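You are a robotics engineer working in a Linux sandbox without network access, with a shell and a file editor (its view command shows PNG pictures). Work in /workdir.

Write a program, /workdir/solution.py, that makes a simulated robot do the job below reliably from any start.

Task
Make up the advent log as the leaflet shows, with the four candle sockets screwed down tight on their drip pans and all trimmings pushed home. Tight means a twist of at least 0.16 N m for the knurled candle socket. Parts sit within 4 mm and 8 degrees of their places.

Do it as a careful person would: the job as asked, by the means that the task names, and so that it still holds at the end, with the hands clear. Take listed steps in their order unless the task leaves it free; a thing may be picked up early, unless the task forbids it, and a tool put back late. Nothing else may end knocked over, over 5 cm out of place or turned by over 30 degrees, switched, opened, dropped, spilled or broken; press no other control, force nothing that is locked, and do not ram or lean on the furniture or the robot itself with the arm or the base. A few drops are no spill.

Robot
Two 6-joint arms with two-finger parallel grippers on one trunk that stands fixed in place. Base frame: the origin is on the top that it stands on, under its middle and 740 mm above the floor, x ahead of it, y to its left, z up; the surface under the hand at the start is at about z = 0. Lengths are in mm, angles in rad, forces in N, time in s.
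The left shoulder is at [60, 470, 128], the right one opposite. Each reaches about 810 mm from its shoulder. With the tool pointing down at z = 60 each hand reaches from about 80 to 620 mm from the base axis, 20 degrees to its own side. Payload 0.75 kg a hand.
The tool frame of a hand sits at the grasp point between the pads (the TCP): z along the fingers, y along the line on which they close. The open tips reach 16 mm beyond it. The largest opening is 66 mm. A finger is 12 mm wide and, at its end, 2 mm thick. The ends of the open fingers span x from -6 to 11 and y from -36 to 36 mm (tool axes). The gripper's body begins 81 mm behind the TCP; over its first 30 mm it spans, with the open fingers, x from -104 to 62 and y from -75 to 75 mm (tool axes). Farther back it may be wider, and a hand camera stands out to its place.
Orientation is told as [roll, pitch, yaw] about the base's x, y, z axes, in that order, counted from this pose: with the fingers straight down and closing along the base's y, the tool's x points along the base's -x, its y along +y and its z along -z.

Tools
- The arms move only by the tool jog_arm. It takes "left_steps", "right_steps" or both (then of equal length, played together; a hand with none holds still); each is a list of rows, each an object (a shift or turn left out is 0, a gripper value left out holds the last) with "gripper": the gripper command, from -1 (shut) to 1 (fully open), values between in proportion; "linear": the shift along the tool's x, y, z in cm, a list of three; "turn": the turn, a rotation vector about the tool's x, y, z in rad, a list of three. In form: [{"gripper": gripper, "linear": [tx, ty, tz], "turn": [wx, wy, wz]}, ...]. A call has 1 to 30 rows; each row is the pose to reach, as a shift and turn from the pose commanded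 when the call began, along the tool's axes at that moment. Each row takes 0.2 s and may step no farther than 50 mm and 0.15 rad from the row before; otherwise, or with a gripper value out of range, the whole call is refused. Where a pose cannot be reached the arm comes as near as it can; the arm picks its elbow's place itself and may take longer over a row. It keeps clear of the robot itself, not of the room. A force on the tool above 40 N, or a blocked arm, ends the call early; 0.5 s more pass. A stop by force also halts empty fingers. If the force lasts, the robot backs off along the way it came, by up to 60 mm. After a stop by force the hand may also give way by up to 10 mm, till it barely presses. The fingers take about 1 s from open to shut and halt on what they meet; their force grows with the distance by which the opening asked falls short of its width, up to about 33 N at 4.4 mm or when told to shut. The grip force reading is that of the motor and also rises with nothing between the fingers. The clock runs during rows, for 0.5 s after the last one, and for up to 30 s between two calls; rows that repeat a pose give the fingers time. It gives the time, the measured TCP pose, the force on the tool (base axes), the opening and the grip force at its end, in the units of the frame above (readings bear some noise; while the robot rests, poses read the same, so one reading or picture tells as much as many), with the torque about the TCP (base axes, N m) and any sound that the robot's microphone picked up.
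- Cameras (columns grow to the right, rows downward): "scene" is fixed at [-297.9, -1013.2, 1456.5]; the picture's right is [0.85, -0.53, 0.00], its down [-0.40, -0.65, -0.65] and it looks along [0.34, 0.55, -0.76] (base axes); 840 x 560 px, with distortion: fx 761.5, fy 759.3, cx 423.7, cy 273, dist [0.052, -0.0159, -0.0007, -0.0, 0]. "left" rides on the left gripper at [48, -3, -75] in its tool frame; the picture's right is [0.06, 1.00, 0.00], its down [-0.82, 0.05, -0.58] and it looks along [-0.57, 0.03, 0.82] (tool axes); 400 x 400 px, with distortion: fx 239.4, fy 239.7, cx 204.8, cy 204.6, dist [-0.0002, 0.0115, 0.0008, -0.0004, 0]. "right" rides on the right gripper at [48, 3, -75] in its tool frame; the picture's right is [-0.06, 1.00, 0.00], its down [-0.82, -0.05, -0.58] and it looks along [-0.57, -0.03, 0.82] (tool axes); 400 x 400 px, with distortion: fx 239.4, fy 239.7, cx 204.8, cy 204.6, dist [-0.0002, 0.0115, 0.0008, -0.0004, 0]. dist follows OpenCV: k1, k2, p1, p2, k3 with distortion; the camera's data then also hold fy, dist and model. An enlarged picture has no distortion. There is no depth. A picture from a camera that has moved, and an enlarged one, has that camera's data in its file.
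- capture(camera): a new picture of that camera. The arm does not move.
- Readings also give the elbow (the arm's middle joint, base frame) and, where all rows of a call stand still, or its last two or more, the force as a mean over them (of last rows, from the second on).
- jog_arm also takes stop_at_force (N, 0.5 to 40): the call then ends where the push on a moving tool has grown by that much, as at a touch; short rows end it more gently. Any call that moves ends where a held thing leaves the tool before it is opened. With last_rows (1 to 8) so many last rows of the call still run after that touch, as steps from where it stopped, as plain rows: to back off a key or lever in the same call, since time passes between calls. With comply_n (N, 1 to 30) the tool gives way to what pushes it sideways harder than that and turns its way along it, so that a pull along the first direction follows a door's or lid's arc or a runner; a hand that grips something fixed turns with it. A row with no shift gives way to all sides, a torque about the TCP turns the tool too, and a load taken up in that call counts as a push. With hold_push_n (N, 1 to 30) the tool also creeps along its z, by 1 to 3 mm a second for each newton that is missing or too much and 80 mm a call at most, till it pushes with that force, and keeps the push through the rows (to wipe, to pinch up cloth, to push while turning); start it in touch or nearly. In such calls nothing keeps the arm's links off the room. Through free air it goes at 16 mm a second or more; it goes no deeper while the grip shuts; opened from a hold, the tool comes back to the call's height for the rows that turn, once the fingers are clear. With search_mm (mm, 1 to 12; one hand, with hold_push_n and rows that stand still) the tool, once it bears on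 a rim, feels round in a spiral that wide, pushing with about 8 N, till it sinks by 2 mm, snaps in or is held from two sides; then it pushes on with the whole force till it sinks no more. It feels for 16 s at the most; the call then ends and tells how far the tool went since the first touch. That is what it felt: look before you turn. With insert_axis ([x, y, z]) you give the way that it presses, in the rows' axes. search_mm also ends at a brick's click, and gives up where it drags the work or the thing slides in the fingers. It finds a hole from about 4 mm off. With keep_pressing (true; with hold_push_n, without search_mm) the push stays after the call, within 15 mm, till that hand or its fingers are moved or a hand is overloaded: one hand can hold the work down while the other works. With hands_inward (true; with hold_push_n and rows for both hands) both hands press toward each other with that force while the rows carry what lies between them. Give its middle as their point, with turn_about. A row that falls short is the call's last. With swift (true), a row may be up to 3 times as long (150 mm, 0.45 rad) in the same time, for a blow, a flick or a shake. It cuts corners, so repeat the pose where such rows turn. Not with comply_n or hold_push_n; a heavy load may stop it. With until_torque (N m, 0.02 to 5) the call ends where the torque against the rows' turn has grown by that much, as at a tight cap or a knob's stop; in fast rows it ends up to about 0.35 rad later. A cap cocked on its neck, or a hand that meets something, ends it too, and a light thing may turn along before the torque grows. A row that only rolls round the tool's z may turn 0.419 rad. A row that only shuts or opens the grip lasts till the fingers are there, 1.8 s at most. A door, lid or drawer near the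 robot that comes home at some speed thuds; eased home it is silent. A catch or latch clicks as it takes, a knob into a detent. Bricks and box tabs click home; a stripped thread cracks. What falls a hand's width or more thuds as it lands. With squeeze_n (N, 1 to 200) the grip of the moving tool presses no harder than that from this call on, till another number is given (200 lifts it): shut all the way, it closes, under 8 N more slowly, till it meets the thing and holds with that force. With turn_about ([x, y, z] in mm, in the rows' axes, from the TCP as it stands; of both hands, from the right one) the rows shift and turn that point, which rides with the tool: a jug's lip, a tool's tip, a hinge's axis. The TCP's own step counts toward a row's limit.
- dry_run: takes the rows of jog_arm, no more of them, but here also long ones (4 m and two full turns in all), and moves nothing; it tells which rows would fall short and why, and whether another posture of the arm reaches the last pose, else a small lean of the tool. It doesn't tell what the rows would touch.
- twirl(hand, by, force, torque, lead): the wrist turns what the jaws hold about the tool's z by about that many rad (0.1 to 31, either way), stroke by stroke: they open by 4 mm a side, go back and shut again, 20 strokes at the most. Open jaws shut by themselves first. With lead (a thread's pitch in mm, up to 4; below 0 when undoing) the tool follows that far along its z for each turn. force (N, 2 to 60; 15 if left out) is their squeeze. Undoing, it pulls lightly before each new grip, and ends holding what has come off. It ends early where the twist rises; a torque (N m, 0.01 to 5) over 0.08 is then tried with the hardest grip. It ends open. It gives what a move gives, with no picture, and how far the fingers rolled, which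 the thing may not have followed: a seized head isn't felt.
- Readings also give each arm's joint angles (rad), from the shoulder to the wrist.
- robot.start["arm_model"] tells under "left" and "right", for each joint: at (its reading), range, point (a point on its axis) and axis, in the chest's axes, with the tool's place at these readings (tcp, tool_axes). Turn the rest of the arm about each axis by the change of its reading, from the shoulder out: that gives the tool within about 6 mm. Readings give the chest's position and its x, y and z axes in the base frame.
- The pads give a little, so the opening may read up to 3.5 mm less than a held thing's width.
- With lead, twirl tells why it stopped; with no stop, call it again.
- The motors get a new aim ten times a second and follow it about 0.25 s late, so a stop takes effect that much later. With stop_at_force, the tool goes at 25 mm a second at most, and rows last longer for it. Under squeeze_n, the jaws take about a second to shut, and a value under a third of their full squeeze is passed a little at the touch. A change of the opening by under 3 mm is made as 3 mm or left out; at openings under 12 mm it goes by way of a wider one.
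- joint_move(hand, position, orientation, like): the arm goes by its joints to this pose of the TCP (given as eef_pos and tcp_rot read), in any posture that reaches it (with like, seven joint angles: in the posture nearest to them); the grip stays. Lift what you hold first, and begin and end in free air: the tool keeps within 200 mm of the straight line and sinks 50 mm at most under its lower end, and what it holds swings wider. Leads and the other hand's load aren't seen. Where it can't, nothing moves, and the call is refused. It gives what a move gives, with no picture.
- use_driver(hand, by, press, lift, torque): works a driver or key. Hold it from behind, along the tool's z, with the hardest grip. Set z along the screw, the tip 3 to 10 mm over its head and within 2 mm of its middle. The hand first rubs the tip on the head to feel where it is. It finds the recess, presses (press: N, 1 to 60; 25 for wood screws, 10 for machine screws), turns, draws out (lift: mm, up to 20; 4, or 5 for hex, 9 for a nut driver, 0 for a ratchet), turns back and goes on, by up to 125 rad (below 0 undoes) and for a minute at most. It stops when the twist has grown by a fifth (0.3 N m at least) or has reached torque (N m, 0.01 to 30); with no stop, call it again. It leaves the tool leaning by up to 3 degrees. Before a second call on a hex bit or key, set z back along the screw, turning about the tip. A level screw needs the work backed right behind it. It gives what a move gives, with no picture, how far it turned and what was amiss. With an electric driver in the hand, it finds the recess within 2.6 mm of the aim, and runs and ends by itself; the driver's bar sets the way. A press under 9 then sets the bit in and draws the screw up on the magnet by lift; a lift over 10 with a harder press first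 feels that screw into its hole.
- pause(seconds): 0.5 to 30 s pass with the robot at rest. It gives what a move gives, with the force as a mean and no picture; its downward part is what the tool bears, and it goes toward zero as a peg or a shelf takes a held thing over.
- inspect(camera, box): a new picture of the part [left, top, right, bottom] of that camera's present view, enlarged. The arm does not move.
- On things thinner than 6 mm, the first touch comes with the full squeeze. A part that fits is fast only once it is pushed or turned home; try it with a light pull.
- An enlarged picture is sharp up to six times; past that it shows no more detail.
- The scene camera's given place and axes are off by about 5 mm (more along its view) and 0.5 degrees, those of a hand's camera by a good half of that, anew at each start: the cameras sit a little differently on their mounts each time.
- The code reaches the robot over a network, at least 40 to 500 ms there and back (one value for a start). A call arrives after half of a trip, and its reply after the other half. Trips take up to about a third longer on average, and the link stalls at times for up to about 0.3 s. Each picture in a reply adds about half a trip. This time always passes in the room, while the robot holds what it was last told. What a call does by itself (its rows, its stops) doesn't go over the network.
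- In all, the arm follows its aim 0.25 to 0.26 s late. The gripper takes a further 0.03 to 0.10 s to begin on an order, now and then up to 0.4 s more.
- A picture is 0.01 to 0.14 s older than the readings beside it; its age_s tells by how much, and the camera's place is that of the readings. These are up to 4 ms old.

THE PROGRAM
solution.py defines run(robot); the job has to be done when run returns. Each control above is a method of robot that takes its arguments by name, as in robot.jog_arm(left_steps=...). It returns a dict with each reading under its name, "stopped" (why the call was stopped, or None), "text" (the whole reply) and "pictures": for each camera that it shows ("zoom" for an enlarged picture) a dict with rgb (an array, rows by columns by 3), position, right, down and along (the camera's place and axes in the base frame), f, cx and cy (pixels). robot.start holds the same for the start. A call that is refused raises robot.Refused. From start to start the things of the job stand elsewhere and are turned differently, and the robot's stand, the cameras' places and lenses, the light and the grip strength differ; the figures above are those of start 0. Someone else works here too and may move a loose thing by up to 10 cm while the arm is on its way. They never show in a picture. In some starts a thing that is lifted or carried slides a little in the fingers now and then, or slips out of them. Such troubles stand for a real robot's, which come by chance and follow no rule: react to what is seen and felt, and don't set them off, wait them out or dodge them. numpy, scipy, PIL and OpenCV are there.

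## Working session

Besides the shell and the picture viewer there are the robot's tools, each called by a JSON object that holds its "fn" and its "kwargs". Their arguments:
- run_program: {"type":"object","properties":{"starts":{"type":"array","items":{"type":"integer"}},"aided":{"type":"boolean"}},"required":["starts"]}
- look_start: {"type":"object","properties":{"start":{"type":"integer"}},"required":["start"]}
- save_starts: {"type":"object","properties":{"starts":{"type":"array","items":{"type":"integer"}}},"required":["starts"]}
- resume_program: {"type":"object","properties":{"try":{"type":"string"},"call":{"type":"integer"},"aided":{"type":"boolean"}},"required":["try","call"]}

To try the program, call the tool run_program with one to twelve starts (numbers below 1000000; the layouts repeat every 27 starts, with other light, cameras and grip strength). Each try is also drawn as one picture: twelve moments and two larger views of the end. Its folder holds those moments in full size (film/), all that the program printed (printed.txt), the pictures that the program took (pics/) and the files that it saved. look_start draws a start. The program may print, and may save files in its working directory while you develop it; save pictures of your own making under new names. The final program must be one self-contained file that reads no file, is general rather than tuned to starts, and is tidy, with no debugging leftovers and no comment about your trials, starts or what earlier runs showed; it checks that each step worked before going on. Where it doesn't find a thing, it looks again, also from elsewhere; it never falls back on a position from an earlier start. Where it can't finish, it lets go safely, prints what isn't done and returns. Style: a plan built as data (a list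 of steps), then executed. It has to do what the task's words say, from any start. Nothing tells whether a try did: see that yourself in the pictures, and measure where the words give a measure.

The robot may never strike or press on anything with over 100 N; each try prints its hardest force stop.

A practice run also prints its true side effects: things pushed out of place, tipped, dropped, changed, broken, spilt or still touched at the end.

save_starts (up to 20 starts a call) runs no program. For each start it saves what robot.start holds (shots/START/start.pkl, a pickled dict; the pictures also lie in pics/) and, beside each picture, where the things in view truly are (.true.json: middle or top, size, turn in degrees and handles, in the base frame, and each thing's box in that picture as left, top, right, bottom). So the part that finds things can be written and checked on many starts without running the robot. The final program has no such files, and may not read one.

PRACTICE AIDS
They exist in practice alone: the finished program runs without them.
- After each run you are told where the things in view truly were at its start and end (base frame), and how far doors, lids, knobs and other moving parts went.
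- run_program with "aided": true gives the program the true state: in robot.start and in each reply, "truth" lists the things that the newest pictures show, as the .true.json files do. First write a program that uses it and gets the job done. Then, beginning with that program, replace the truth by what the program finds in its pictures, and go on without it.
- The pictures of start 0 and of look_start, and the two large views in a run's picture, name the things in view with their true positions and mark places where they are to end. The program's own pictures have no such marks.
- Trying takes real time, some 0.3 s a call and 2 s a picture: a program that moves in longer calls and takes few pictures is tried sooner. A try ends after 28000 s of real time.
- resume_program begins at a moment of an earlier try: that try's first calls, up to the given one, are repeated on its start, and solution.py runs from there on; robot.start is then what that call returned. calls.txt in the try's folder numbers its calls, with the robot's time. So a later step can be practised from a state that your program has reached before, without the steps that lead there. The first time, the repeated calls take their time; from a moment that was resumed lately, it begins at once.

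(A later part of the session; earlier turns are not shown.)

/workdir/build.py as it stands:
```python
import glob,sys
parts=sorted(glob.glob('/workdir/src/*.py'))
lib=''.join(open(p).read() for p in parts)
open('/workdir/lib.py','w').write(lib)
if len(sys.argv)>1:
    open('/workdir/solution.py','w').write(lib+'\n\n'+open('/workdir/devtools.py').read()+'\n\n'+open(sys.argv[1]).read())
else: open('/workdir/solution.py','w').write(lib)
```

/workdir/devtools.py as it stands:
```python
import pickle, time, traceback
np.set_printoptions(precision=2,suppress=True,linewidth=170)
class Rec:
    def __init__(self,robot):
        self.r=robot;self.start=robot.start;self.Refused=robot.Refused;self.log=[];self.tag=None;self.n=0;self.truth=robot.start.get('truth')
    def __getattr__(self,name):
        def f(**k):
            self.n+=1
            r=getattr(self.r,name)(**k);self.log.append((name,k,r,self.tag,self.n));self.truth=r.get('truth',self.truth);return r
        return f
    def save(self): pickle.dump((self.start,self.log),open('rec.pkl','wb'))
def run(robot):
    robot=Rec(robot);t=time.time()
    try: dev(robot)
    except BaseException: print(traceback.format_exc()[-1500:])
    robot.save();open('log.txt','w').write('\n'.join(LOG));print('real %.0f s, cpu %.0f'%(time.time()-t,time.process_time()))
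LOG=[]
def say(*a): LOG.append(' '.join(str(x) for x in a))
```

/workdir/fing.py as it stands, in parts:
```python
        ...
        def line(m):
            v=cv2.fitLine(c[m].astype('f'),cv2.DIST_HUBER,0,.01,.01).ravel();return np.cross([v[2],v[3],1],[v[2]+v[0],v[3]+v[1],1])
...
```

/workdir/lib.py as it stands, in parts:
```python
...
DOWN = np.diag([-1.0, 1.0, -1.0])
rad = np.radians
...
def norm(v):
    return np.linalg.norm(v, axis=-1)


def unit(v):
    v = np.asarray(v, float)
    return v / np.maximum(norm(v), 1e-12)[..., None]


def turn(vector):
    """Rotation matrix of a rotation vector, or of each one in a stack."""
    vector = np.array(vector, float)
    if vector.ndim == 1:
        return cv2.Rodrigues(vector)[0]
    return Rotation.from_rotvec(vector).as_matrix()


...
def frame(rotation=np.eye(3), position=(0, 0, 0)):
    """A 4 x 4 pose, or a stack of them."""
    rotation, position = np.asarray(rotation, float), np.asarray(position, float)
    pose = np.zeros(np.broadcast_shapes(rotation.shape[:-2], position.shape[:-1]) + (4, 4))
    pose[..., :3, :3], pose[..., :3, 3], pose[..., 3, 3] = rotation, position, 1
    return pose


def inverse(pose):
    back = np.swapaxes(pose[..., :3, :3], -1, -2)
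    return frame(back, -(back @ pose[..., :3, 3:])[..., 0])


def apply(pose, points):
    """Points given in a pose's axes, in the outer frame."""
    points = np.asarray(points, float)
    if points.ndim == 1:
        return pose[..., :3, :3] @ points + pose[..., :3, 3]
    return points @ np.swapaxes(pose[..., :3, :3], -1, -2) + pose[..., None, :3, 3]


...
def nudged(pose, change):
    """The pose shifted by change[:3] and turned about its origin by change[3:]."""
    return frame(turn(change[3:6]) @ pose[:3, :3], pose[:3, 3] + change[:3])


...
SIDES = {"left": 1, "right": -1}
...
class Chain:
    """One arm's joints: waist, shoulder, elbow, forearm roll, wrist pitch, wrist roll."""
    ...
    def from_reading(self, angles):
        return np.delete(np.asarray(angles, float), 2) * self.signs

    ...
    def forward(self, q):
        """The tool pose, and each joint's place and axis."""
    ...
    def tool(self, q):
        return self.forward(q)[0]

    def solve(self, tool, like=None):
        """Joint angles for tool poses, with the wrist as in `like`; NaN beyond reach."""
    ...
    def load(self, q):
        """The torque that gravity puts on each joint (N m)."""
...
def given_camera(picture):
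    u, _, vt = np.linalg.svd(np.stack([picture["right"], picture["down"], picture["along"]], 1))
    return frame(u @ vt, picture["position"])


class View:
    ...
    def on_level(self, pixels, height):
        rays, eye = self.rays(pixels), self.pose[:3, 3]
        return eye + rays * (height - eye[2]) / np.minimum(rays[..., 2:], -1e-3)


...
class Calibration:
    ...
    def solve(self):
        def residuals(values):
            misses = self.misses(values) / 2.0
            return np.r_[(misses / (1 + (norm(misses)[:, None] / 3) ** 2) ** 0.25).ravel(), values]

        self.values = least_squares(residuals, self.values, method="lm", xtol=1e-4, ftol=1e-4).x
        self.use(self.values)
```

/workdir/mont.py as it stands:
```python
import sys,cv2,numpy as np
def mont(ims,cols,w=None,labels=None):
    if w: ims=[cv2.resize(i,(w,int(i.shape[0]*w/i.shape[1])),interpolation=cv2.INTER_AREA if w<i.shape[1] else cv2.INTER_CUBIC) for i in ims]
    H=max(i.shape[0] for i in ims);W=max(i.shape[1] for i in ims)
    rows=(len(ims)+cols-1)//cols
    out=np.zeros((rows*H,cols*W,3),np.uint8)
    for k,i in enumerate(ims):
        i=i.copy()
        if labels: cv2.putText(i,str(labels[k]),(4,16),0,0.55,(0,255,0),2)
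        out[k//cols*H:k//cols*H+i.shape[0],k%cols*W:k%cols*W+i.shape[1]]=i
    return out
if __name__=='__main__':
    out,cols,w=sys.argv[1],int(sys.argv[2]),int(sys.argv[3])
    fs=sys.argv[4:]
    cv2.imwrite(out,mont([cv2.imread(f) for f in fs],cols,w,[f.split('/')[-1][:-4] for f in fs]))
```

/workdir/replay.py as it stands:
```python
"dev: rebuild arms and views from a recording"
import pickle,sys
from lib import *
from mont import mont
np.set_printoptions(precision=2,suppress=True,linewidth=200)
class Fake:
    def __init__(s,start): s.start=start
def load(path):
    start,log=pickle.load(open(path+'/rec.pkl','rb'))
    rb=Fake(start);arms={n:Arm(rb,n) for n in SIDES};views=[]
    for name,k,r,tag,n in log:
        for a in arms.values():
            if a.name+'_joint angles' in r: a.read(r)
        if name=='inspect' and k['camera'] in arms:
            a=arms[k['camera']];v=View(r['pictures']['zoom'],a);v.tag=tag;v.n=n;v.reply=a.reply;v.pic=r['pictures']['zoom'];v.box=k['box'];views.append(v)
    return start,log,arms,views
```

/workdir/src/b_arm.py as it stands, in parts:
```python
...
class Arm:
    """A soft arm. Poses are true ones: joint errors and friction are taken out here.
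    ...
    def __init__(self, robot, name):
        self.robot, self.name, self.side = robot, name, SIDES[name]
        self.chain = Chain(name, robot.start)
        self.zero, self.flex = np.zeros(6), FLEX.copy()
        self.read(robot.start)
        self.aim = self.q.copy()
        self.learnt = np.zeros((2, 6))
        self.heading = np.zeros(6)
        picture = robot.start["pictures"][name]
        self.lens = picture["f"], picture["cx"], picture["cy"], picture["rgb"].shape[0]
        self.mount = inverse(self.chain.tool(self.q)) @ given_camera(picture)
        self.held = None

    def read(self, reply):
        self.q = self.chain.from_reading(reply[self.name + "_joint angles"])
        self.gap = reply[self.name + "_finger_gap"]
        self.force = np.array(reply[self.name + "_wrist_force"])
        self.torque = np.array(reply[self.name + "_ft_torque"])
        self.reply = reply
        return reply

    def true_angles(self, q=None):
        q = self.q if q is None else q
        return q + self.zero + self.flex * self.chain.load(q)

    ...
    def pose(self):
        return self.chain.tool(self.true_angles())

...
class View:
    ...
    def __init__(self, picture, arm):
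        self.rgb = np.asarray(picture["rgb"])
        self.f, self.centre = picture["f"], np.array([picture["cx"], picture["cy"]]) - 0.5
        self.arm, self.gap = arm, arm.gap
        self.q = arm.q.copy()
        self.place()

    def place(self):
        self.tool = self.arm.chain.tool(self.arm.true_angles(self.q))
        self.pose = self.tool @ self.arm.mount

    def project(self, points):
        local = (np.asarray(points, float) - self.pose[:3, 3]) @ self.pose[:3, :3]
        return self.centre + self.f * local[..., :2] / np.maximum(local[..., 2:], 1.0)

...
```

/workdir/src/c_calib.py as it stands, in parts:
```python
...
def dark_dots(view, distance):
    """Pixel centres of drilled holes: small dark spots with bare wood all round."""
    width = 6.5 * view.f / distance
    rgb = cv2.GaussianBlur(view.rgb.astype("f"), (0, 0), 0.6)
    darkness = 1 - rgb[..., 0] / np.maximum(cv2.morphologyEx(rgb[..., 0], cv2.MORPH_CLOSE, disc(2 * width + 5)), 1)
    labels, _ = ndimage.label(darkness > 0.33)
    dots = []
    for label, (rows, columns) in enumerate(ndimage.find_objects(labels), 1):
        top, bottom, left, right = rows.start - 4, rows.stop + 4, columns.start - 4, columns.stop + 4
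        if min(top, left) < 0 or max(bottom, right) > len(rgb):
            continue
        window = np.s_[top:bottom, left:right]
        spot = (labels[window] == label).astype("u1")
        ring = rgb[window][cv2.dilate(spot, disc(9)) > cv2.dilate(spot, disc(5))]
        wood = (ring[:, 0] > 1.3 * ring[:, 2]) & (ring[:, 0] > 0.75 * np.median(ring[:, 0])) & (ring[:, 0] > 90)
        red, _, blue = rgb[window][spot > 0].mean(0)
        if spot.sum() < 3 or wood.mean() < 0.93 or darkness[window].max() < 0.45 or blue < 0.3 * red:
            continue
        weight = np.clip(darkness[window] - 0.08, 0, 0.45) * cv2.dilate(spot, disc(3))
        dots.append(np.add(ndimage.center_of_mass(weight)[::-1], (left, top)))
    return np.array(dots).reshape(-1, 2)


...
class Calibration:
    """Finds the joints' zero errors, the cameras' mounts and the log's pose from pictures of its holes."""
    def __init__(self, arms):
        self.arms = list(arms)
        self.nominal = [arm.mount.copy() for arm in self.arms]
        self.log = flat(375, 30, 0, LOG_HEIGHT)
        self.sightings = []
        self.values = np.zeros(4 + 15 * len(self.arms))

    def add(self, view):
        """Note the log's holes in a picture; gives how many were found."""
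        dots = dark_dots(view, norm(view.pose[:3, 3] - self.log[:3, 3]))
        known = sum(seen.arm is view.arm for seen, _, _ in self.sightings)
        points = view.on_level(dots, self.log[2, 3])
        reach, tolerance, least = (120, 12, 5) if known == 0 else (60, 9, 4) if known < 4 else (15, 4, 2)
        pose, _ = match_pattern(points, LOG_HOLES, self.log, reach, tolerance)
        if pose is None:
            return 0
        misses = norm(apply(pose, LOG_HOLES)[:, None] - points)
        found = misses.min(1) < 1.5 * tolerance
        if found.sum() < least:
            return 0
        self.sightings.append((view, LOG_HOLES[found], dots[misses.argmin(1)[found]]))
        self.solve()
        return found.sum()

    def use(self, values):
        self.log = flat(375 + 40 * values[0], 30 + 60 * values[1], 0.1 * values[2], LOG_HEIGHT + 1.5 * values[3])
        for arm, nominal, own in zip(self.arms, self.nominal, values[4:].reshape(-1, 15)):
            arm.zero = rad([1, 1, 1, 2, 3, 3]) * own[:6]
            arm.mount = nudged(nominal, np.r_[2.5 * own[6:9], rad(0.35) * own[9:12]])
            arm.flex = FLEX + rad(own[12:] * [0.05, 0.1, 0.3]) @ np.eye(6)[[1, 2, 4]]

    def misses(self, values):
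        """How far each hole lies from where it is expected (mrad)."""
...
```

```bash
cd /workdir && cat > sv.py <<'E'
from lib import *
import pickle
np.set_printoptions(precision=2,suppress=True,linewidth=200)
D=[];M={'left':[],'right':[]}
for run in ('runs/007_start5','runs/007_start13'):
  start,log=pickle.load(open(run+'/rec.pkl','rb'))
  ch={n:Chain(n,start) for n in SIDES}
  aim={};c=0;last={}
  for name,k,r,tag,n in log:
    if name=='capture':
        h=k['camera'];M[h].append(inverse(last[h])@given_camera(r['pictures'][h]));continue
    if name=='joint_move':
        h=k['hand'];aim[h]=ch[h].from_reading(k['like'])
    elif name=='jog_arm':
        h='left' if 'left_steps' in k else 'right'
        row=k[h+'_steps'][-1]
        if 'linear' not in row: continue
        T=ch[h].tool(aim[h])@frame(turn(row['turn']),np.array(row['linear'])*10)
        aim[h]=ch[h].solve(T,aim[h])
    else: continue
    q0=ch[h].from_reading(r[h+'_joint angles'])
    T=frame(Rotation.from_euler('xyz',r[h+'_tcp_rot']).as_matrix()@DOWN,r[h+'_eef_pos']);last[h]=T
    q=ch[h].solve(T,q0);D.append(np.degrees(q-q0))
    if tag=='servo' and run[-1]=='5':
        c+=1
        if name=='joint_move' and c<22: print()
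        if c<22: print(name[:3],'q',np.degrees(q),'d',np.degrees(aim[h]-q),list(r['pictures']) if 'pictures' in r else '')
print(np.std(D,0),np.mean(D,0))
for h in M:
    m=np.array(M[h]);print(np.median(m[:,:3,3],0),m[:,:3,3].std(0))
E
python3 sv.py
```

```text
joi q [-50.08   1.44  86.34   7.25  90.75 -80.69] d [-0.32  0.14 -1.11  0.4   0.54  0.01] []
jog q [-50.4    2.07  96.99   7.6   79.53 -82.16] d [ 0.06  0.18 -0.13  0.17 -0.04 -0.46] []
jog q [-50.18   2.29  96.87   7.64  79.67 -82.7 ] d [ 0.12  0.15 -0.92  0.13  0.32 -0.2 ] []
jog q [-50.19   2.44  96.6    7.66  79.96 -82.3 ] d [ 0.01 -0.   -0.78  0.11  0.18  0.07] []
jog q [-50.17   2.39  96.67   7.72  79.93 -82.29] d [-0.14 -2.02  0.07  0.06 -0.23 -0.38] []
jog q [-50.26   2.19  96.84   7.68  79.67 -83.04] d [-0.06 -1.92 -0.1  -0.21 -0.1   0.21] []
jog q [-50.22   2.84  98.51   7.49  77.73 -82.76] d [ 0.07 -0.03  0.11 -0.02 -0.25  0.08] []

joi q [-57.95  27.03  49.3   -1.01 103.6  -87.47] d [-0.1   0.07 -1.28 -0.36  0.61 -0.04] []
jog q [-57.9   25.27  63.42  -1.27  91.08 -87.44] d [-0.13 -2.61  0.38 -0.01 -0.15  0.28] []
jog q [-58.03  25.27  63.51  -1.26  91.28 -87.33] d [-0.09 -2.78  0.65 -0.02 -0.34  0.44] []
jog q [-58.03  25.05  64.2   -1.2   90.92 -87.15] d [-0.09 -2.73  0.26 -0.08 -0.14  0.46] []
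jog q [-58.01  25.61  63.32  -1.32  91.02 -86.74] d [-0.11 -0.63 -0.3   0.04  0.02  0.05] []
jog q [-58.02  25.58  63.42  -1.3   91.42 -86.75] d [-0.1  -3.    0.55  0.02 -0.24 -0.4 ] []
jog q [-58.02  25.24  66.13  -1.24  89.09 -86.81] d [-0.1  -2.72  0.32 -0.04 -0.42 -0.34] []

joi q [-61.86  -2.22  93.    18.7   78.99 -63.44] d [-0.28 -1.96  0.21  0.55 -0.22  0.3 ] []
jog q [-61.92  -0.89 102.94  19.68  68.39 -66.85] d [-0.17 -0.11  0.34  0.67 -0.31 -0.44] []
jog q [-62.02  -0.82 103.14  20.24  68.27 -67.34] d [-0.19 -0.17  0.14  0.58 -0.19 -0.22] []
jog q [-62.11  -0.76 102.96  20.32  68.3  -67.52] d [-0.21 -0.23 -0.56  0.5   0.05 -0.04] []
jog q [-62.2   -0.77 102.84  20.29  68.7  -67.23] d [-0.12 -2.12 -0.44 -0.05 -0.17  0.08] []
jog q [-62.21  -1.01 102.87  20.26  68.6  -67.32] d [ 0.14 -1.87 -0.46 -0.12 -0.38  0.17] []
jog q [-62.19  -0.26 104.71  20.88  66.42 -68.17] d [ 0.14 -0.24  0.23  0.14 -0.36 -0.11] []
[0.08 0.05 0.06 0.07 0.07 0.11] [-0.01 -0.01 -0.02  0.   -0.   -0.  ]
[ 47.52  -2.45 -74.98] [0.63 0.53 0.34]
[ 48.41   3.08 -75.39] [0.37 0.47 0.35]
```

```bash
cd /workdir && python3 - <<'E'
s=open('src/b_arm.py').read()
s=s.replace('''        self.mount = inverse(self.chain.tool(self.q)) @ given_camera(picture)
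''','''        self.told_mounts = [inverse(self.chain.tool(self.q)) @ given_camera(picture)]
        self.mount_error = np.zeros(6)
''')
s=s.replace('''        self.q = self.chain.from_reading(reply[self.name + "_joint angles"])
''','''        joints = self.chain.from_reading(reply[self.name + "_joint angles"])
        facing = Rotation.from_euler("xyz", reply[self.name + "_tcp_rot"]).as_matrix() @ DOWN
        self.q = self.agreed(joints, frame(facing, reply[self.name + "_eef_pos"]), 0.5)
''')
s=s.replace('''    def true_angles(self''','''    def agreed(self, q, tool, weight):
        """Joint readings, bettered by a reading of the tool's pose."""
        change = self.chain.solve(tool, q) - q
        return q + weight * change if np.all(np.abs(change) < rad(1.0)) else q

    @property
    def told_mount(self):
        return frame(self.told_turn, np.median(np.array(self.told_mounts)[:, :3, 3], 0))

    @property
    def mount(self):
        return nudged(self.told_mount, self.mount_error)

    def true_angles(self''')
open('src/b_arm.py','w').write(s)
E
grep -n "told_turn" src/b_arm.py; python3 - <<'E'
import pickle,glob,numpy as np
import sys;sys.path.insert(0,'/workdir')
from lib import *
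np.set_printoptions(precision=4,suppress=True)
for h in SIDES:
    M=[]
    for f in glob.glob('/workdir/shots/*/start.pkl'):
        s=pickle.load(open(f,'rb'))
        T=frame(Rotation.from_euler('xyz',s[h+'_tcp_rot']).as_matrix()@DOWN,s[h+'_eef_pos'])
        M.append(inverse(T)@given_camera(s['pictures'][h]))
    M=np.array(M);print(M.mean(0),M.std(0)[:3].max(0))
    print([ (s['pictures'][h]['f'],s['pictures'][h]['cx']) for s in [pickle.load(open(f,'rb')) for f in glob.glob('/workdir/shots/*/start.pkl')[:4]]])
E
grep -l -i '"[a-z ]*log' /workdir/shots/*/pics/*.true.json | head -3; grep -h -i -o '"name": "[^"]*"' /workdir/shots/*/pics/*.true.json | sort | uniq -c
```

```text
45:        return frame(self.told_turn, np.median(np.array(self.told_mounts)[:, :3, 3], 0))
[[  0.06    -0.8166  -0.574   47.4838]
 [  0.9982   0.0491   0.0345  -2.6625]
 [ -0.      -0.575    0.8181 -74.8164]
 [  0.       0.       0.       1.    ]] [0.0012 0.0013 0.0011 0.5638]
[(239.4, 204.8), (239.4, 204.8), (239.4, 204.8), (239.4, 204.8)]
[[ -0.0597  -0.8166  -0.5741  47.8282]
 [  0.9982  -0.049   -0.0341   2.7954]
 [ -0.0003  -0.5751   0.8181 -75.2201]
 [  0.       0.       0.       1.    ]] [0.0011 0.0011 0.001  0.6896]
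[(239.4, 204.8), (239.4, 204.8), (239.4, 204.8), (239.4, 204.8)]
    318 "name": "brass drip pan"
     81 "name": "gold star pick"
     24 "name": "knurled candle socket"
    159 "name": "mini fir tree"
    162 "name": "pine cone pick"
    156 "name": "pink bauble pick"
     75 "name": "poinsettia pick"
    321 "name": "red advent candle"
```

```bash
cd /workdir && python3 - <<'E'
s=open('src/b_arm.py').read()
s=s.replace('''        self.told_mounts = [inverse(self.chain.tool(self.q)) @ given_camera(picture)]
        self.mount_error = np.zeros(6)
''','''        self.told_mount = frame(turn(Z * -0.06 * self.side) @ turn(Y * -0.6126) @ turn(Z * np.pi / 2),
                                (47.7, -2.8 * self.side, -75.0))
        self.mount = self.told_mount.copy()
''')
a=s.index('    @property\n    def told_mount');b=s.index('    def true_angles(self')
s=s[:a]+s[b:]
s=s.replace('''        self.q = arm.q.copy()
''','''        self.q = arm.agreed(arm.q, given_camera(picture) @ inverse(arm.told_mount), 1.0)
''')
open('src/b_arm.py','w').write(s)
s=open('src/c_calib.py').read()
s=s.replace('''        self.nominal = [arm.mount.copy() for arm in self.arms]
''','')
s=s.replace('''for arm, nominal, own in zip(self.arms, self.nominal, values[4:].reshape(-1, 15)):''','for arm, own in zip(self.arms, values[4:].reshape(-1, 15)):')
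s=s.replace('nudged(nominal, np','nudged(arm.told_mount, np')
s=s.replace('''        wood = (ring[:, 0] > 1.3 * ring[:, 2]) & (ring[:, 0] > 0.75 * np.median(ring[:, 0])) & (ring[:, 0] > 90)
        red, _, blue = rgb[window][spot > 0].mean(0)
        if spot.sum() < 3 or wood.mean() < 0.93 or darkness[window].max() < 0.45 or blue < 0.3 * red:
''','''        usual = np.median(ring, 0)
        wood = (ring[:, 0] > 1.3 * ring[:, 2]) & (ring[:, 0] > 0.75 * usual[0]) & (ring[:, 0] > 90)
        red, _, blue = rgb[window][spot > 0].mean(0) / usual
        if spot.sum() < 3 or wood.mean() < 0.93 or darkness[window].max() < 0.42 or blue < 0.75 * red:
''')
open('src/c_calib.py','w').write(s)
E
python3 build.py; cat > t.py <<'E'
from replay import *
import time
for path in ('runs/007_start5','runs/007_start13'):
    start,log,arms,views=load(path)
    print(arms['left'].mount[:3,:3].round(4).tolist())
    c=Calibration(arms.values());t=time.time();o=[];ims=[]
    for v in views:
        if v.tag=='cal':
            v.place();o.append(int(c.add(v)))
            im=v.rgb[...,::-1].copy()
            for d in dark_dots(v,norm(v.pose[:3,3]-c.log[:3,3])): cv2.circle(im,d.round().astype(int),7,(0,255,0))
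            ims.append(im)
    m=c.misses(c.values)
    print(o,'rms mrad',m.std().round(2),'log',c.log[:3,3],np.degrees(c.log[1,0]).round(2),'%.1fs'%(time.time()-t))
    for a in c.arms: print('  ',np.degrees(a.zero),a.mount[:3,3]-a.told_mount[:3,3],np.degrees(a.flex))
cv2.imwrite('v/a.png',mont(ims[:8],4,400))
E
python3 t.py
```

```text
[[0.06, -0.8167, -0.574], [0.9982, 0.0491, 0.0345], [0.0, -0.575, 0.8182]]Traceback (most recent call last):
  File "/workdir/t.py", line 13, in <module>
    m=c.misses(c.values)
  File "/workdir/lib.py", line 483, in misses
    return np.concatenate(misses)
           ~~~~~~~~~~~~~~^^^^^^^^
ValueError: need at least one array to concatenate
```

View /workdir/v/a.png

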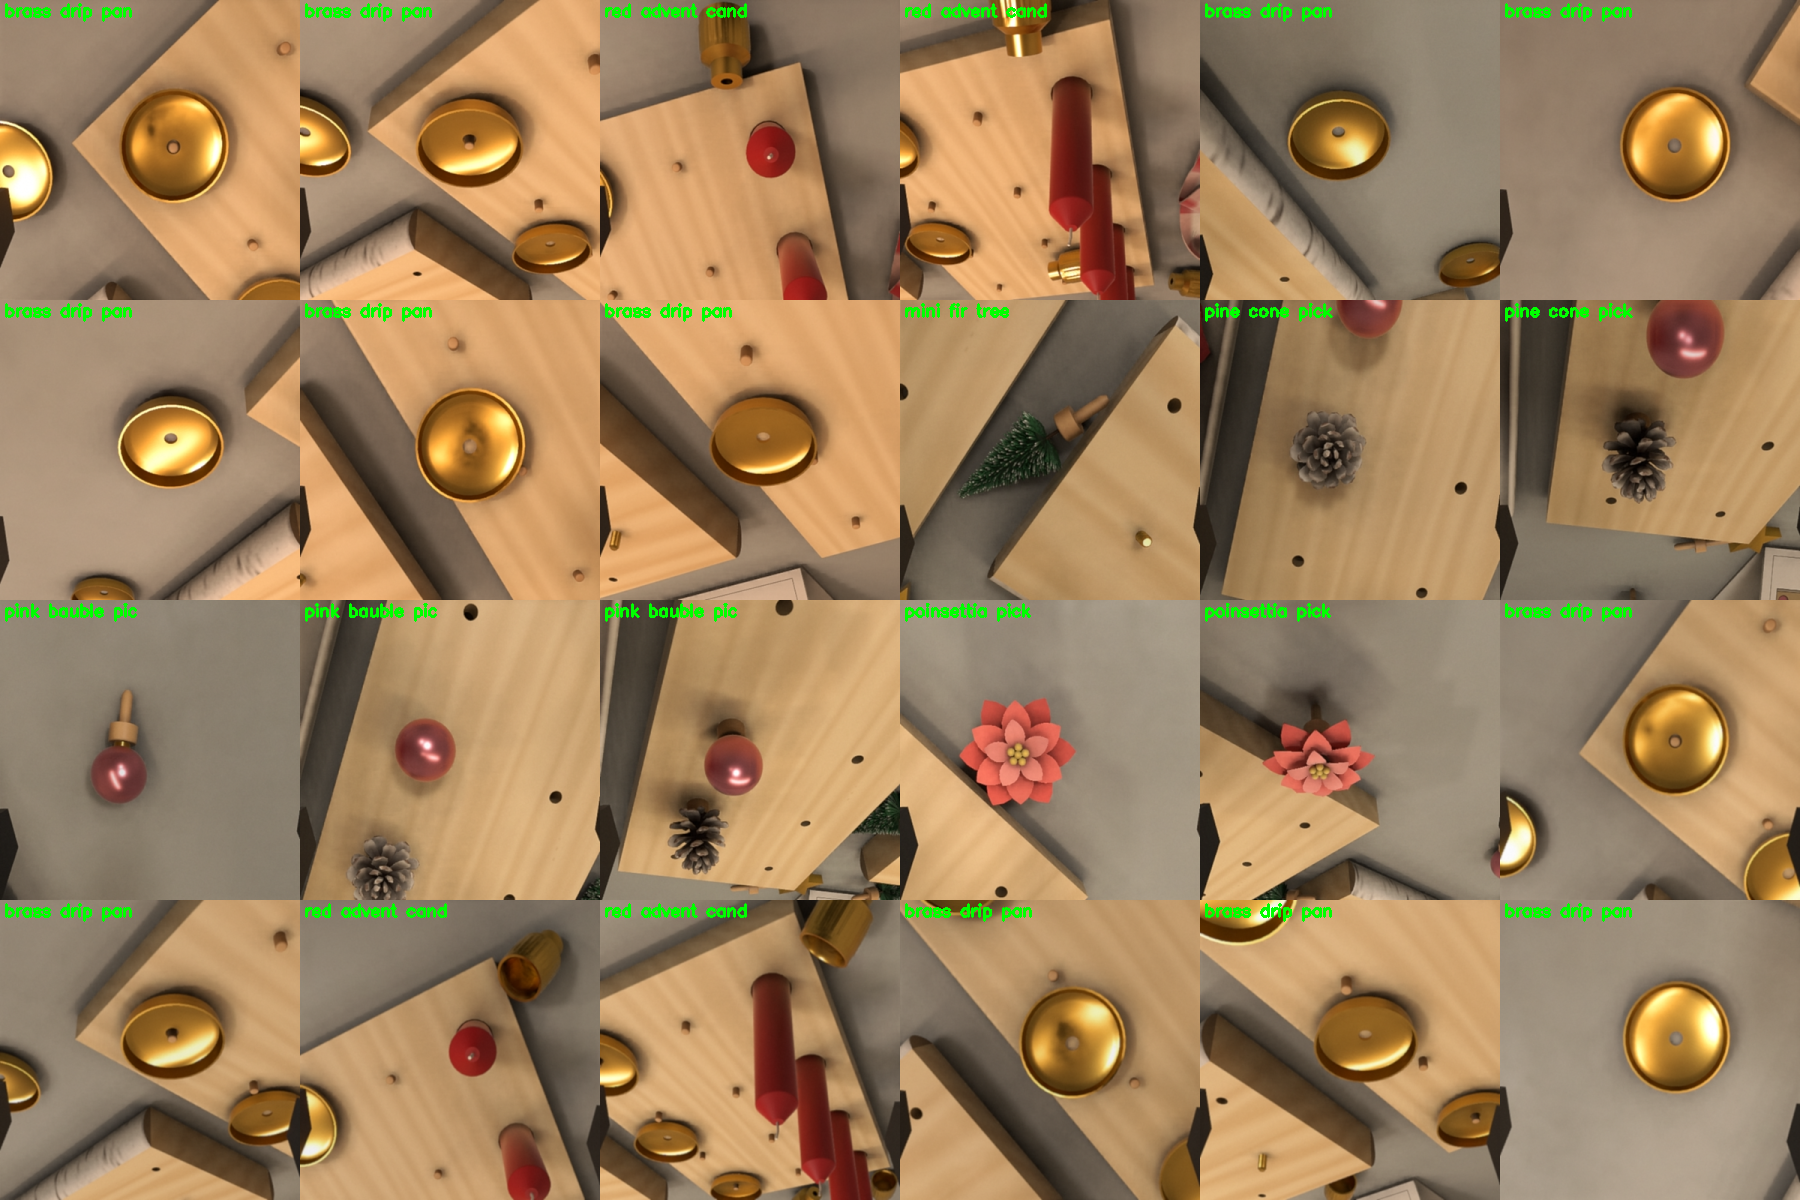

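```bash
cd /workdir && sed -e 's/^        if spot.sum() < 3 or wood.mean() < 0.93 or darkness.*/        if spot.sum() >= 3 and wood.mean() >= 0.93: DBG.append([*np.add(ndimage.center_of_mass(spot)[::-1], (left, top)),darkness[window].max(),blue\/red,spot.sum()\/width**2])\n&/' lib.py > lib2.py && cat > t.py <<'E'
from replay import *
import lib2
for path,l in (('runs/007_start5',(380,10.5)),('runs/007_start13',(370,10.5))):
    start,log,arms,views=load(path)
    for h in arms:
        H=[];S=[]
        for v in views:
            if v.tag=='cal' and v.arm.name==h:
                lib2.DBG=[];lib2.dark_dots(v,norm(v.pose[:3,3]-[375,10,36]))
                for d in lib2.DBG:
                    p=v.on_level(d[:2],36)[:2]-l
                    if abs(p[1])<200 and abs(p[0])<80: (S if abs(p[0])<22 else H).append(d[2:])
        print(h,'holes',len(H),np.percentile(H,[2,20,50,80,98],0).T.round(2).tolist());print('   studs',len(S),np.percentile(S,[2,20,50,80,98],0).T.round(2).tolist())
E
python3 t.py
```

```text
left holes 52 [[0.39, 0.54, 0.68, 0.74, 0.8], [0.59, 0.63, 0.65, 0.68, 0.72], [0.21, 0.39, 0.79, 1.19, 1.79]]
   studs 22 [[0.38, 0.44, 0.47, 0.54, 0.57], [0.51, 0.52, 0.54, 0.58, 0.61], [0.31, 0.58, 0.81, 1.4, 2.53]]
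right holes 73 [[0.42, 0.55, 0.68, 0.75, 0.85], [0.63, 0.66, 0.69, 0.72, 0.74], [0.17, 0.36, 0.69, 1.07, 1.68]]
   studs 30 [[0.39, 0.43, 0.47, 0.51, 0.53], [0.52, 0.54, 0.56, 0.62, 0.69], [0.27, 0.42, 0.55, 0.71, 1.47]]
left holes 60 [[0.37, 0.43, 0.55, 0.73, 0.78], [0.54, 0.66, 0.72, 0.76, 0.8], [0.25, 0.36, 0.73, 1.2, 2.29]]
   studs 10 [[0.35, 0.39, 0.48, 0.52, 0.56], [0.56, 0.6, 0.62, 0.73, 0.74], [0.2, 0.41, 0.58, 1.31, 1.53]]
right holes 87 [[0.35, 0.51, 0.68, 0.76, 0.88], [0.59, 0.64, 0.67, 0.7, 0.99], [0.13, 0.34, 0.72, 1.18, 2.16]]
   studs 27 [[0.4, 0.43, 0.47, 0.49, 0.54], [0.48, 0.51, 0.55, 0.57, 0.77], [0.23, 0.38, 0.5, 0.71, 1.02]]
```

```bash
cd /workdir && python3 - <<'E'
s=open('src/c_calib.py').read()
s=s.replace('''        red, _, blue = rgb[window][spot > 0].mean(0) / usual
''','').replace(' or darkness[window].max() < 0.42 or blue < 0.75 * red:',' or darkness[window].max() < 0.42:')
s=s.replace('''        usual = np.median(ring, 0)
''','').replace('0.75 * usual[0]','0.75 * np.median(ring[:, 0])')
s=s.replace('(120, 12, 5) if','(120, 12, 6) if')
open('src/c_calib.py','w').write(s)
E
python3 build.py; cat > t.py <<'E'
from replay import *
import time
for path in ('runs/007_start13','runs/007_start5'):
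    start,log,arms,views=load(path)
    c=Calibration(arms.values());t=time.time();o=[];done=set()
    for rep in (0,1):
      for v in views:
        if v.tag=='cal' and v.n not in done:
            v.place();k=int(c.add(v));o.append(k)
            if k: done.add(v.n)
    m=c.misses(c.values)
    print(o,'rms mrad',m.std().round(2),'log',c.log[:3,3],np.degrees(c.log[1,0]).round(2),'%.1fs'%(time.time()-t))
    for a in c.arms: print('  ',np.degrees(a.zero),a.mount[:3,3]-a.told_mount[:3,3],np.degrees(a.flex))
R=arms['right'];ims=[]
for v,pl,off in zip([v for v in views if v.tag=='grip'],(0,1,1,1,0),(0,0,0,0,0)):
    v.place();i=[l for l in log if l[4]<v.n and 'right_joint angles' in l[2]][-1];R.read(i[2]);T=R.pose
    us,zs=np.meshgrid(np.arange(-120,120,.333),np.arange(-230,30,.333))
    P=np.stack([us,0*us,zs] if pl==0 else [0*us,us,zs],-1)
    uv=v.project(apply(T,P.reshape(-1,3))).reshape(*us.shape,2).astype('f')
    im=cv2.remap(v.rgb[...,::-1],uv[...,0],uv[...,1],cv2.INTER_CUBIC);im=(255*(im/255.)**.55).astype('u1')
    for u in range(-120,120,20): x=int((u+120)*3);cv2.line(im,(x,0),(x,800),(0,200,0),1);cv2.putText(im,str(u),(x+2,12),0,.4,(0,0,255))
    for z in range(-220,30,20): y=int((z+230)*3);cv2.line(im,(0,y),(720,y),(0,200,0),1);cv2.putText(im,str(z),(2,y-2),0,.4,(0,0,255))
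    ims.append(im);print(apply(inverse(T),v.pose[:3,3]))
cv2.imwrite('v/a.png',mont([ims[0],ims[1]],2))
E
python3 t.py
```

```text
[0, 0, 0, 0, 0, 0, 0, 0, 6, 0, 0, 4, 0, 0, 0, 6, 5, 7, 6, 8, 6, 7, 7, 3, 6, 2, 6, 4, 4, 0, 0, 0, 0, 4, 3, 4, 0, 0, 0, 3, 2] rms mrad 1.19 log [376.45   7.11  37.35] -0.71 4.4s
   [ 0.24 -0.41  0.06 -2.01 -1.04  5.69] [ 0.9   0.29 -2.16] [ 0.    0.02 -0.03  0.    0.22  0.  ]
   [-0.91  0.51 -0.41  0.69  2.18  0.63] [-1.37 -4.68  0.05] [ 0.   -0.04 -0.08  0.    0.08  0.  ]
[0, 0, 0, 0, 0, 0, 0, 0, 7, 0, 0, 6, 0, 0, 0, 0, 0, 6, 6, 6, 7, 6, 7, 3, 5, 2, 7, 3, 5, 4, 4, 3, 2, 4, 0, 3, 2, 3, 3, 2, 4, 5, 5] rms mrad 1.59 log [379.45  10.31  38.61] -0.15 6.4s
   [ 0.48 -0.29 -0.31 -1.43 -0.25 -0.08] [-3.24 -2.2   4.16] [0.   0.04 0.01 0.   0.15 0.  ]
   [-1.2  -0.72 -0.06  3.51  0.12  1.06] [ 1.11 -1.66  0.21] [ 0.    0.   -0.07  0.   -0.35  0.  ]
[ 40.23 306.19 -43.24]
[-304.74   44.01  -41.33]
[305.62 -40.35 -41.36]
[305.44 -41.64 -40.73]
[ 43.58 305.53 -41.64]
```

View /workdir/v/a.png

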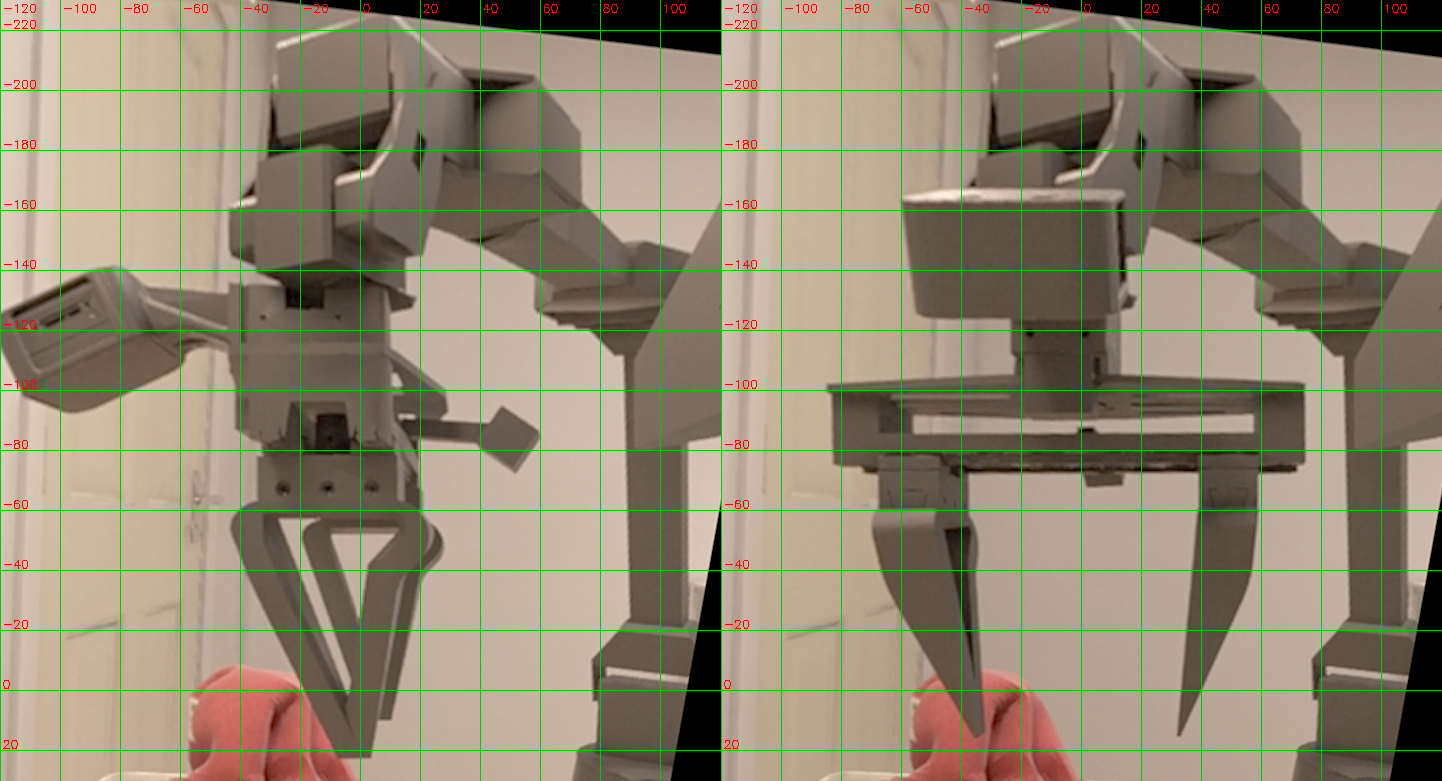

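```bash
cd /workdir
cat > src/d_world.py <<'E'


# -------------------------------------------------------------------- room

@dataclass
class Solid:
    """A box, or a cylinder along its z, with half sizes."""
    pose: np.ndarray
    half: tuple
    round: bool = False

    def distance(self, points):
        local = np.abs((points - self.pose[:3, 3]) @ self.pose[:3, :3])
        if self.round:
            beyond = np.stack([np.hypot(local[..., 0], local[..., 1]) - self.half[0], local[..., 2] - self.half[2]])
        else:
            beyond = np.moveaxis(local - self.half, -1, 0)
        return np.sqrt((np.maximum(beyond, 0) ** 2).sum(0)) + np.minimum(beyond.max(0), 0)


def block(low, high, pose=np.eye(4)):
    low, high = np.array(low, float), np.array(high, float)
    return Solid(pose @ frame(position=(low + high) / 2), (high - low) / 2)


def post(radius, bottom, top, pose):
    return Solid(pose @ frame(position=Z * (bottom + top) / 2), (radius, radius, (top - bottom) / 2), True)


def fill(low, high, radius):
    """Balls (x, y, z, radius) that fill a box."""
    axes = [np.linspace(a + radius, b - radius, max(2, math.ceil((b - a) / radius / 1.5))) if b - a > 2 * radius
            else [(a + b) / 2] for a, b in zip(low, high)]
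    return np.array([[*centre, 1.1 * radius] for centre in itertools.product(*axes)])


FINGER_SECTIONS = ((16, -3, 9, 0, 2.5), (12, -5, 10, 0, 4), (6, -7, 11, 0.5, 6), (-1, -10, 13, 1, 9),
                   (-10, -14, 16, 2, 13), (-22, -20, 20, 3, 17), (-38, -27, 25, 4, 23), (-53, -33, 28, 5, 25),
                   (-70, -25, 20, 5, 25))
FINGER = np.concatenate([fill((left, inner, z - outer + inner), (right, outer, z), (outer - inner) / 2)
                         for z, left, right, inner, outer in FINGER_SECTIONS])
HAND = np.concatenate([fill((-32, -75, -100), (14, 75, -76), 12), fill((-40, -22, -225), (22, 22, -98), 22),
                       fill((14, -10, -95), (62, 10, -73), 10), fill((-115, -32, -135), (-50, 32, -90), 16)])


def hand_balls(gap):
    finger = FINGER + (0, gap / 2, 0, 0)
    return np.concatenate([finger, finger * (1, -1, 1, 1), HAND])


def arm_balls(chain, q):
    """Centres of balls of 32 mm radius along the forearm and the elbow."""
    places = chain.forward(q)[1]
    t = np.linspace(0, 1, 8)[:, None]
    return places[..., 2:3, :] * (1 - t) + places[..., 4:5, :] * t


def clearance(points, radii, solids, limit=40.0):
    """The least gap between each set of balls and the solids or the table, up to a limit."""
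    gaps = np.minimum((points[..., 2] - radii).min(-1), limit)
    flat_points = points.reshape(-1, 3)
    flat_radii = np.broadcast_to(radii, points.shape[:-1]).ravel()
    owner = np.repeat(np.arange(gaps.size), points.shape[-2])
    gaps = np.array(gaps).reshape(-1)
    above = flat_points[:, 2] - flat_radii - limit
    for solid in solids:
        extent = np.abs(solid.pose[:3, :3]) @ solid.half
        near = np.flatnonzero(above < solid.pose[2, 3] + extent[2])
        for k in (1, 0):
            near = near[np.abs(flat_points[near, k] - solid.pose[k, 3]) < extent[k] + flat_radii[near] + limit]
        np.minimum.at(gaps, owner[near], solid.distance(flat_points[near]) - flat_radii[near])
    return gaps.reshape(points.shape[:-2])


def camera_pose(eye, target, top, raised=0.0):
    """A camera at `eye` that shows `target` so many rad above the picture's middle."""
    along = unit(np.subtract(target, eye))
    down = -unit(top - along * np.sum(along * top, -1)[..., None])
    return frame(np.stack([np.cross(down, along), down, along], -1) @ turn(X * -raised), eye)
E
python3 - <<'E'
s=open('/workdir/src/c_calib.py').read()
s=s.replace('(60, 9, 4) if known < 4','(60, 9, 5) if known < 4')
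open('/workdir/src/c_calib.py','w').write(s)
E
python3 build.py; cat > t.py <<'E'
from replay import *
start=pickle.load(open('shots/0/start.pkl','rb'));rb=Fake(start)
print(len(FINGER),len(HAND))
for h in SIDES:
  a=Arm(rb,h);s=a.side;print(np.degrees(a.chain.low),np.degrees(a.chain.high))
  for eye,tgt,top,r in (((375,90,390),(375,0),(0,-1),0),((330,170,330),(375,60),(.5,-1),0),((300,100,340),(375,40),(1,0),.35),((260,40,300),(375,30),(-1,0),.35),((400,230,300),(375,40),(0,1),0),((370,150,260),(375,100),(-1,-.6),.3),((200,130,220),(375,80),(-1,.4),.3),((420,300,240),(375,100),(-.3,1),.1)):
    eye=np.array(eye)*[1,s,1]+[0,30,0];t=np.array([tgt[0],30+s*tgt[1],36])
    T=camera_pose(eye,t,np.array([top[0],s*top[1],0.]),r)@inverse(a.mount);q=a.chain.solve(T)
    b=hand_balls(66)
    print(T[:3,3].round(),T[:3,2],np.degrees(q).round(),clearance(apply(T,b[:,:3]),b[:,3],[],400).round())
E
python3 t.py
```

```text
41 61
[-175. -104.    2. -175. -105. -175.] [175.  70. 178. 175. 126. 175.]
[375.  94. 305.] [-0.   -0.76 -0.65] [ -35.    5.   82.  -43.   66. -113.] 281.0
[344. 166. 249.] [ 0.36 -0.76 -0.54] [ -36.  -17.  121.  -50.   32. -117.] 206.0
[294. 113. 253.] [ 0.48 -0.17 -0.86] [-67.  -2.  92.  24.  69. 109.] 232.0
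[318.  67. 233.] [ 0.15 -0.04 -0.99] [-60.  20.  62.   6.  92. -56.] 215.0
[393. 212. 226.] [-0.09 -0.01 -1.  ] [-36.  15.  70.  -4.  98.  57.] 206.0
[391. 172. 174.] [-0.24 -0.36 -0.9 ] [-31.  17.  81. -26.  84. -53.] 151.0
[272. 136. 174.] [ 0.45 -0.08 -0.89] [-69.  -2. 107.  26.  63. -52.] 152.0
[408. 265. 180.] [-0.37 -0.27 -0.89] [-20.  18.  79. -23.  99.  55.] 150.0
[-175. -104.    2. -175. -105. -175.] [175.  70. 178. 175. 126. 175.]
[375. -34. 305.] [ 0.    0.76 -0.65] [ 42.  13.  72.  39.  64. 121.] 281.0
[ 344. -106.  249.] [ 0.36  0.76 -0.54] [ 45.  -9. 114.  41.  25. 130.] 206.0
[294. -53. 253.] [ 0.48  0.17 -0.86] [  70.    9.   79.  -24.   73. -107.] 232.0
[318.  -7. 233.] [ 0.15  0.04 -0.99] [ 63.  36.  35.  -7. 103.  58.] 215.0
[ 393. -152.  226.] [-0.09  0.01 -1.  ] [ 42.  24.  57.   4. 103. -51.] 206.0
[ 391. -112.  174.] [-0.24  0.36 -0.9 ] [37. 24. 71. 26. 85. 60.] 151.0
[272. -76. 174.] [ 0.45  0.08 -0.89] [ 72.   9.  94. -26.  66.  53.] 152.0
[ 408. -205.  180.] [-0.37  0.27 -0.89] [ 26.  23.  71.  24.  98. -47.] 150.0
```

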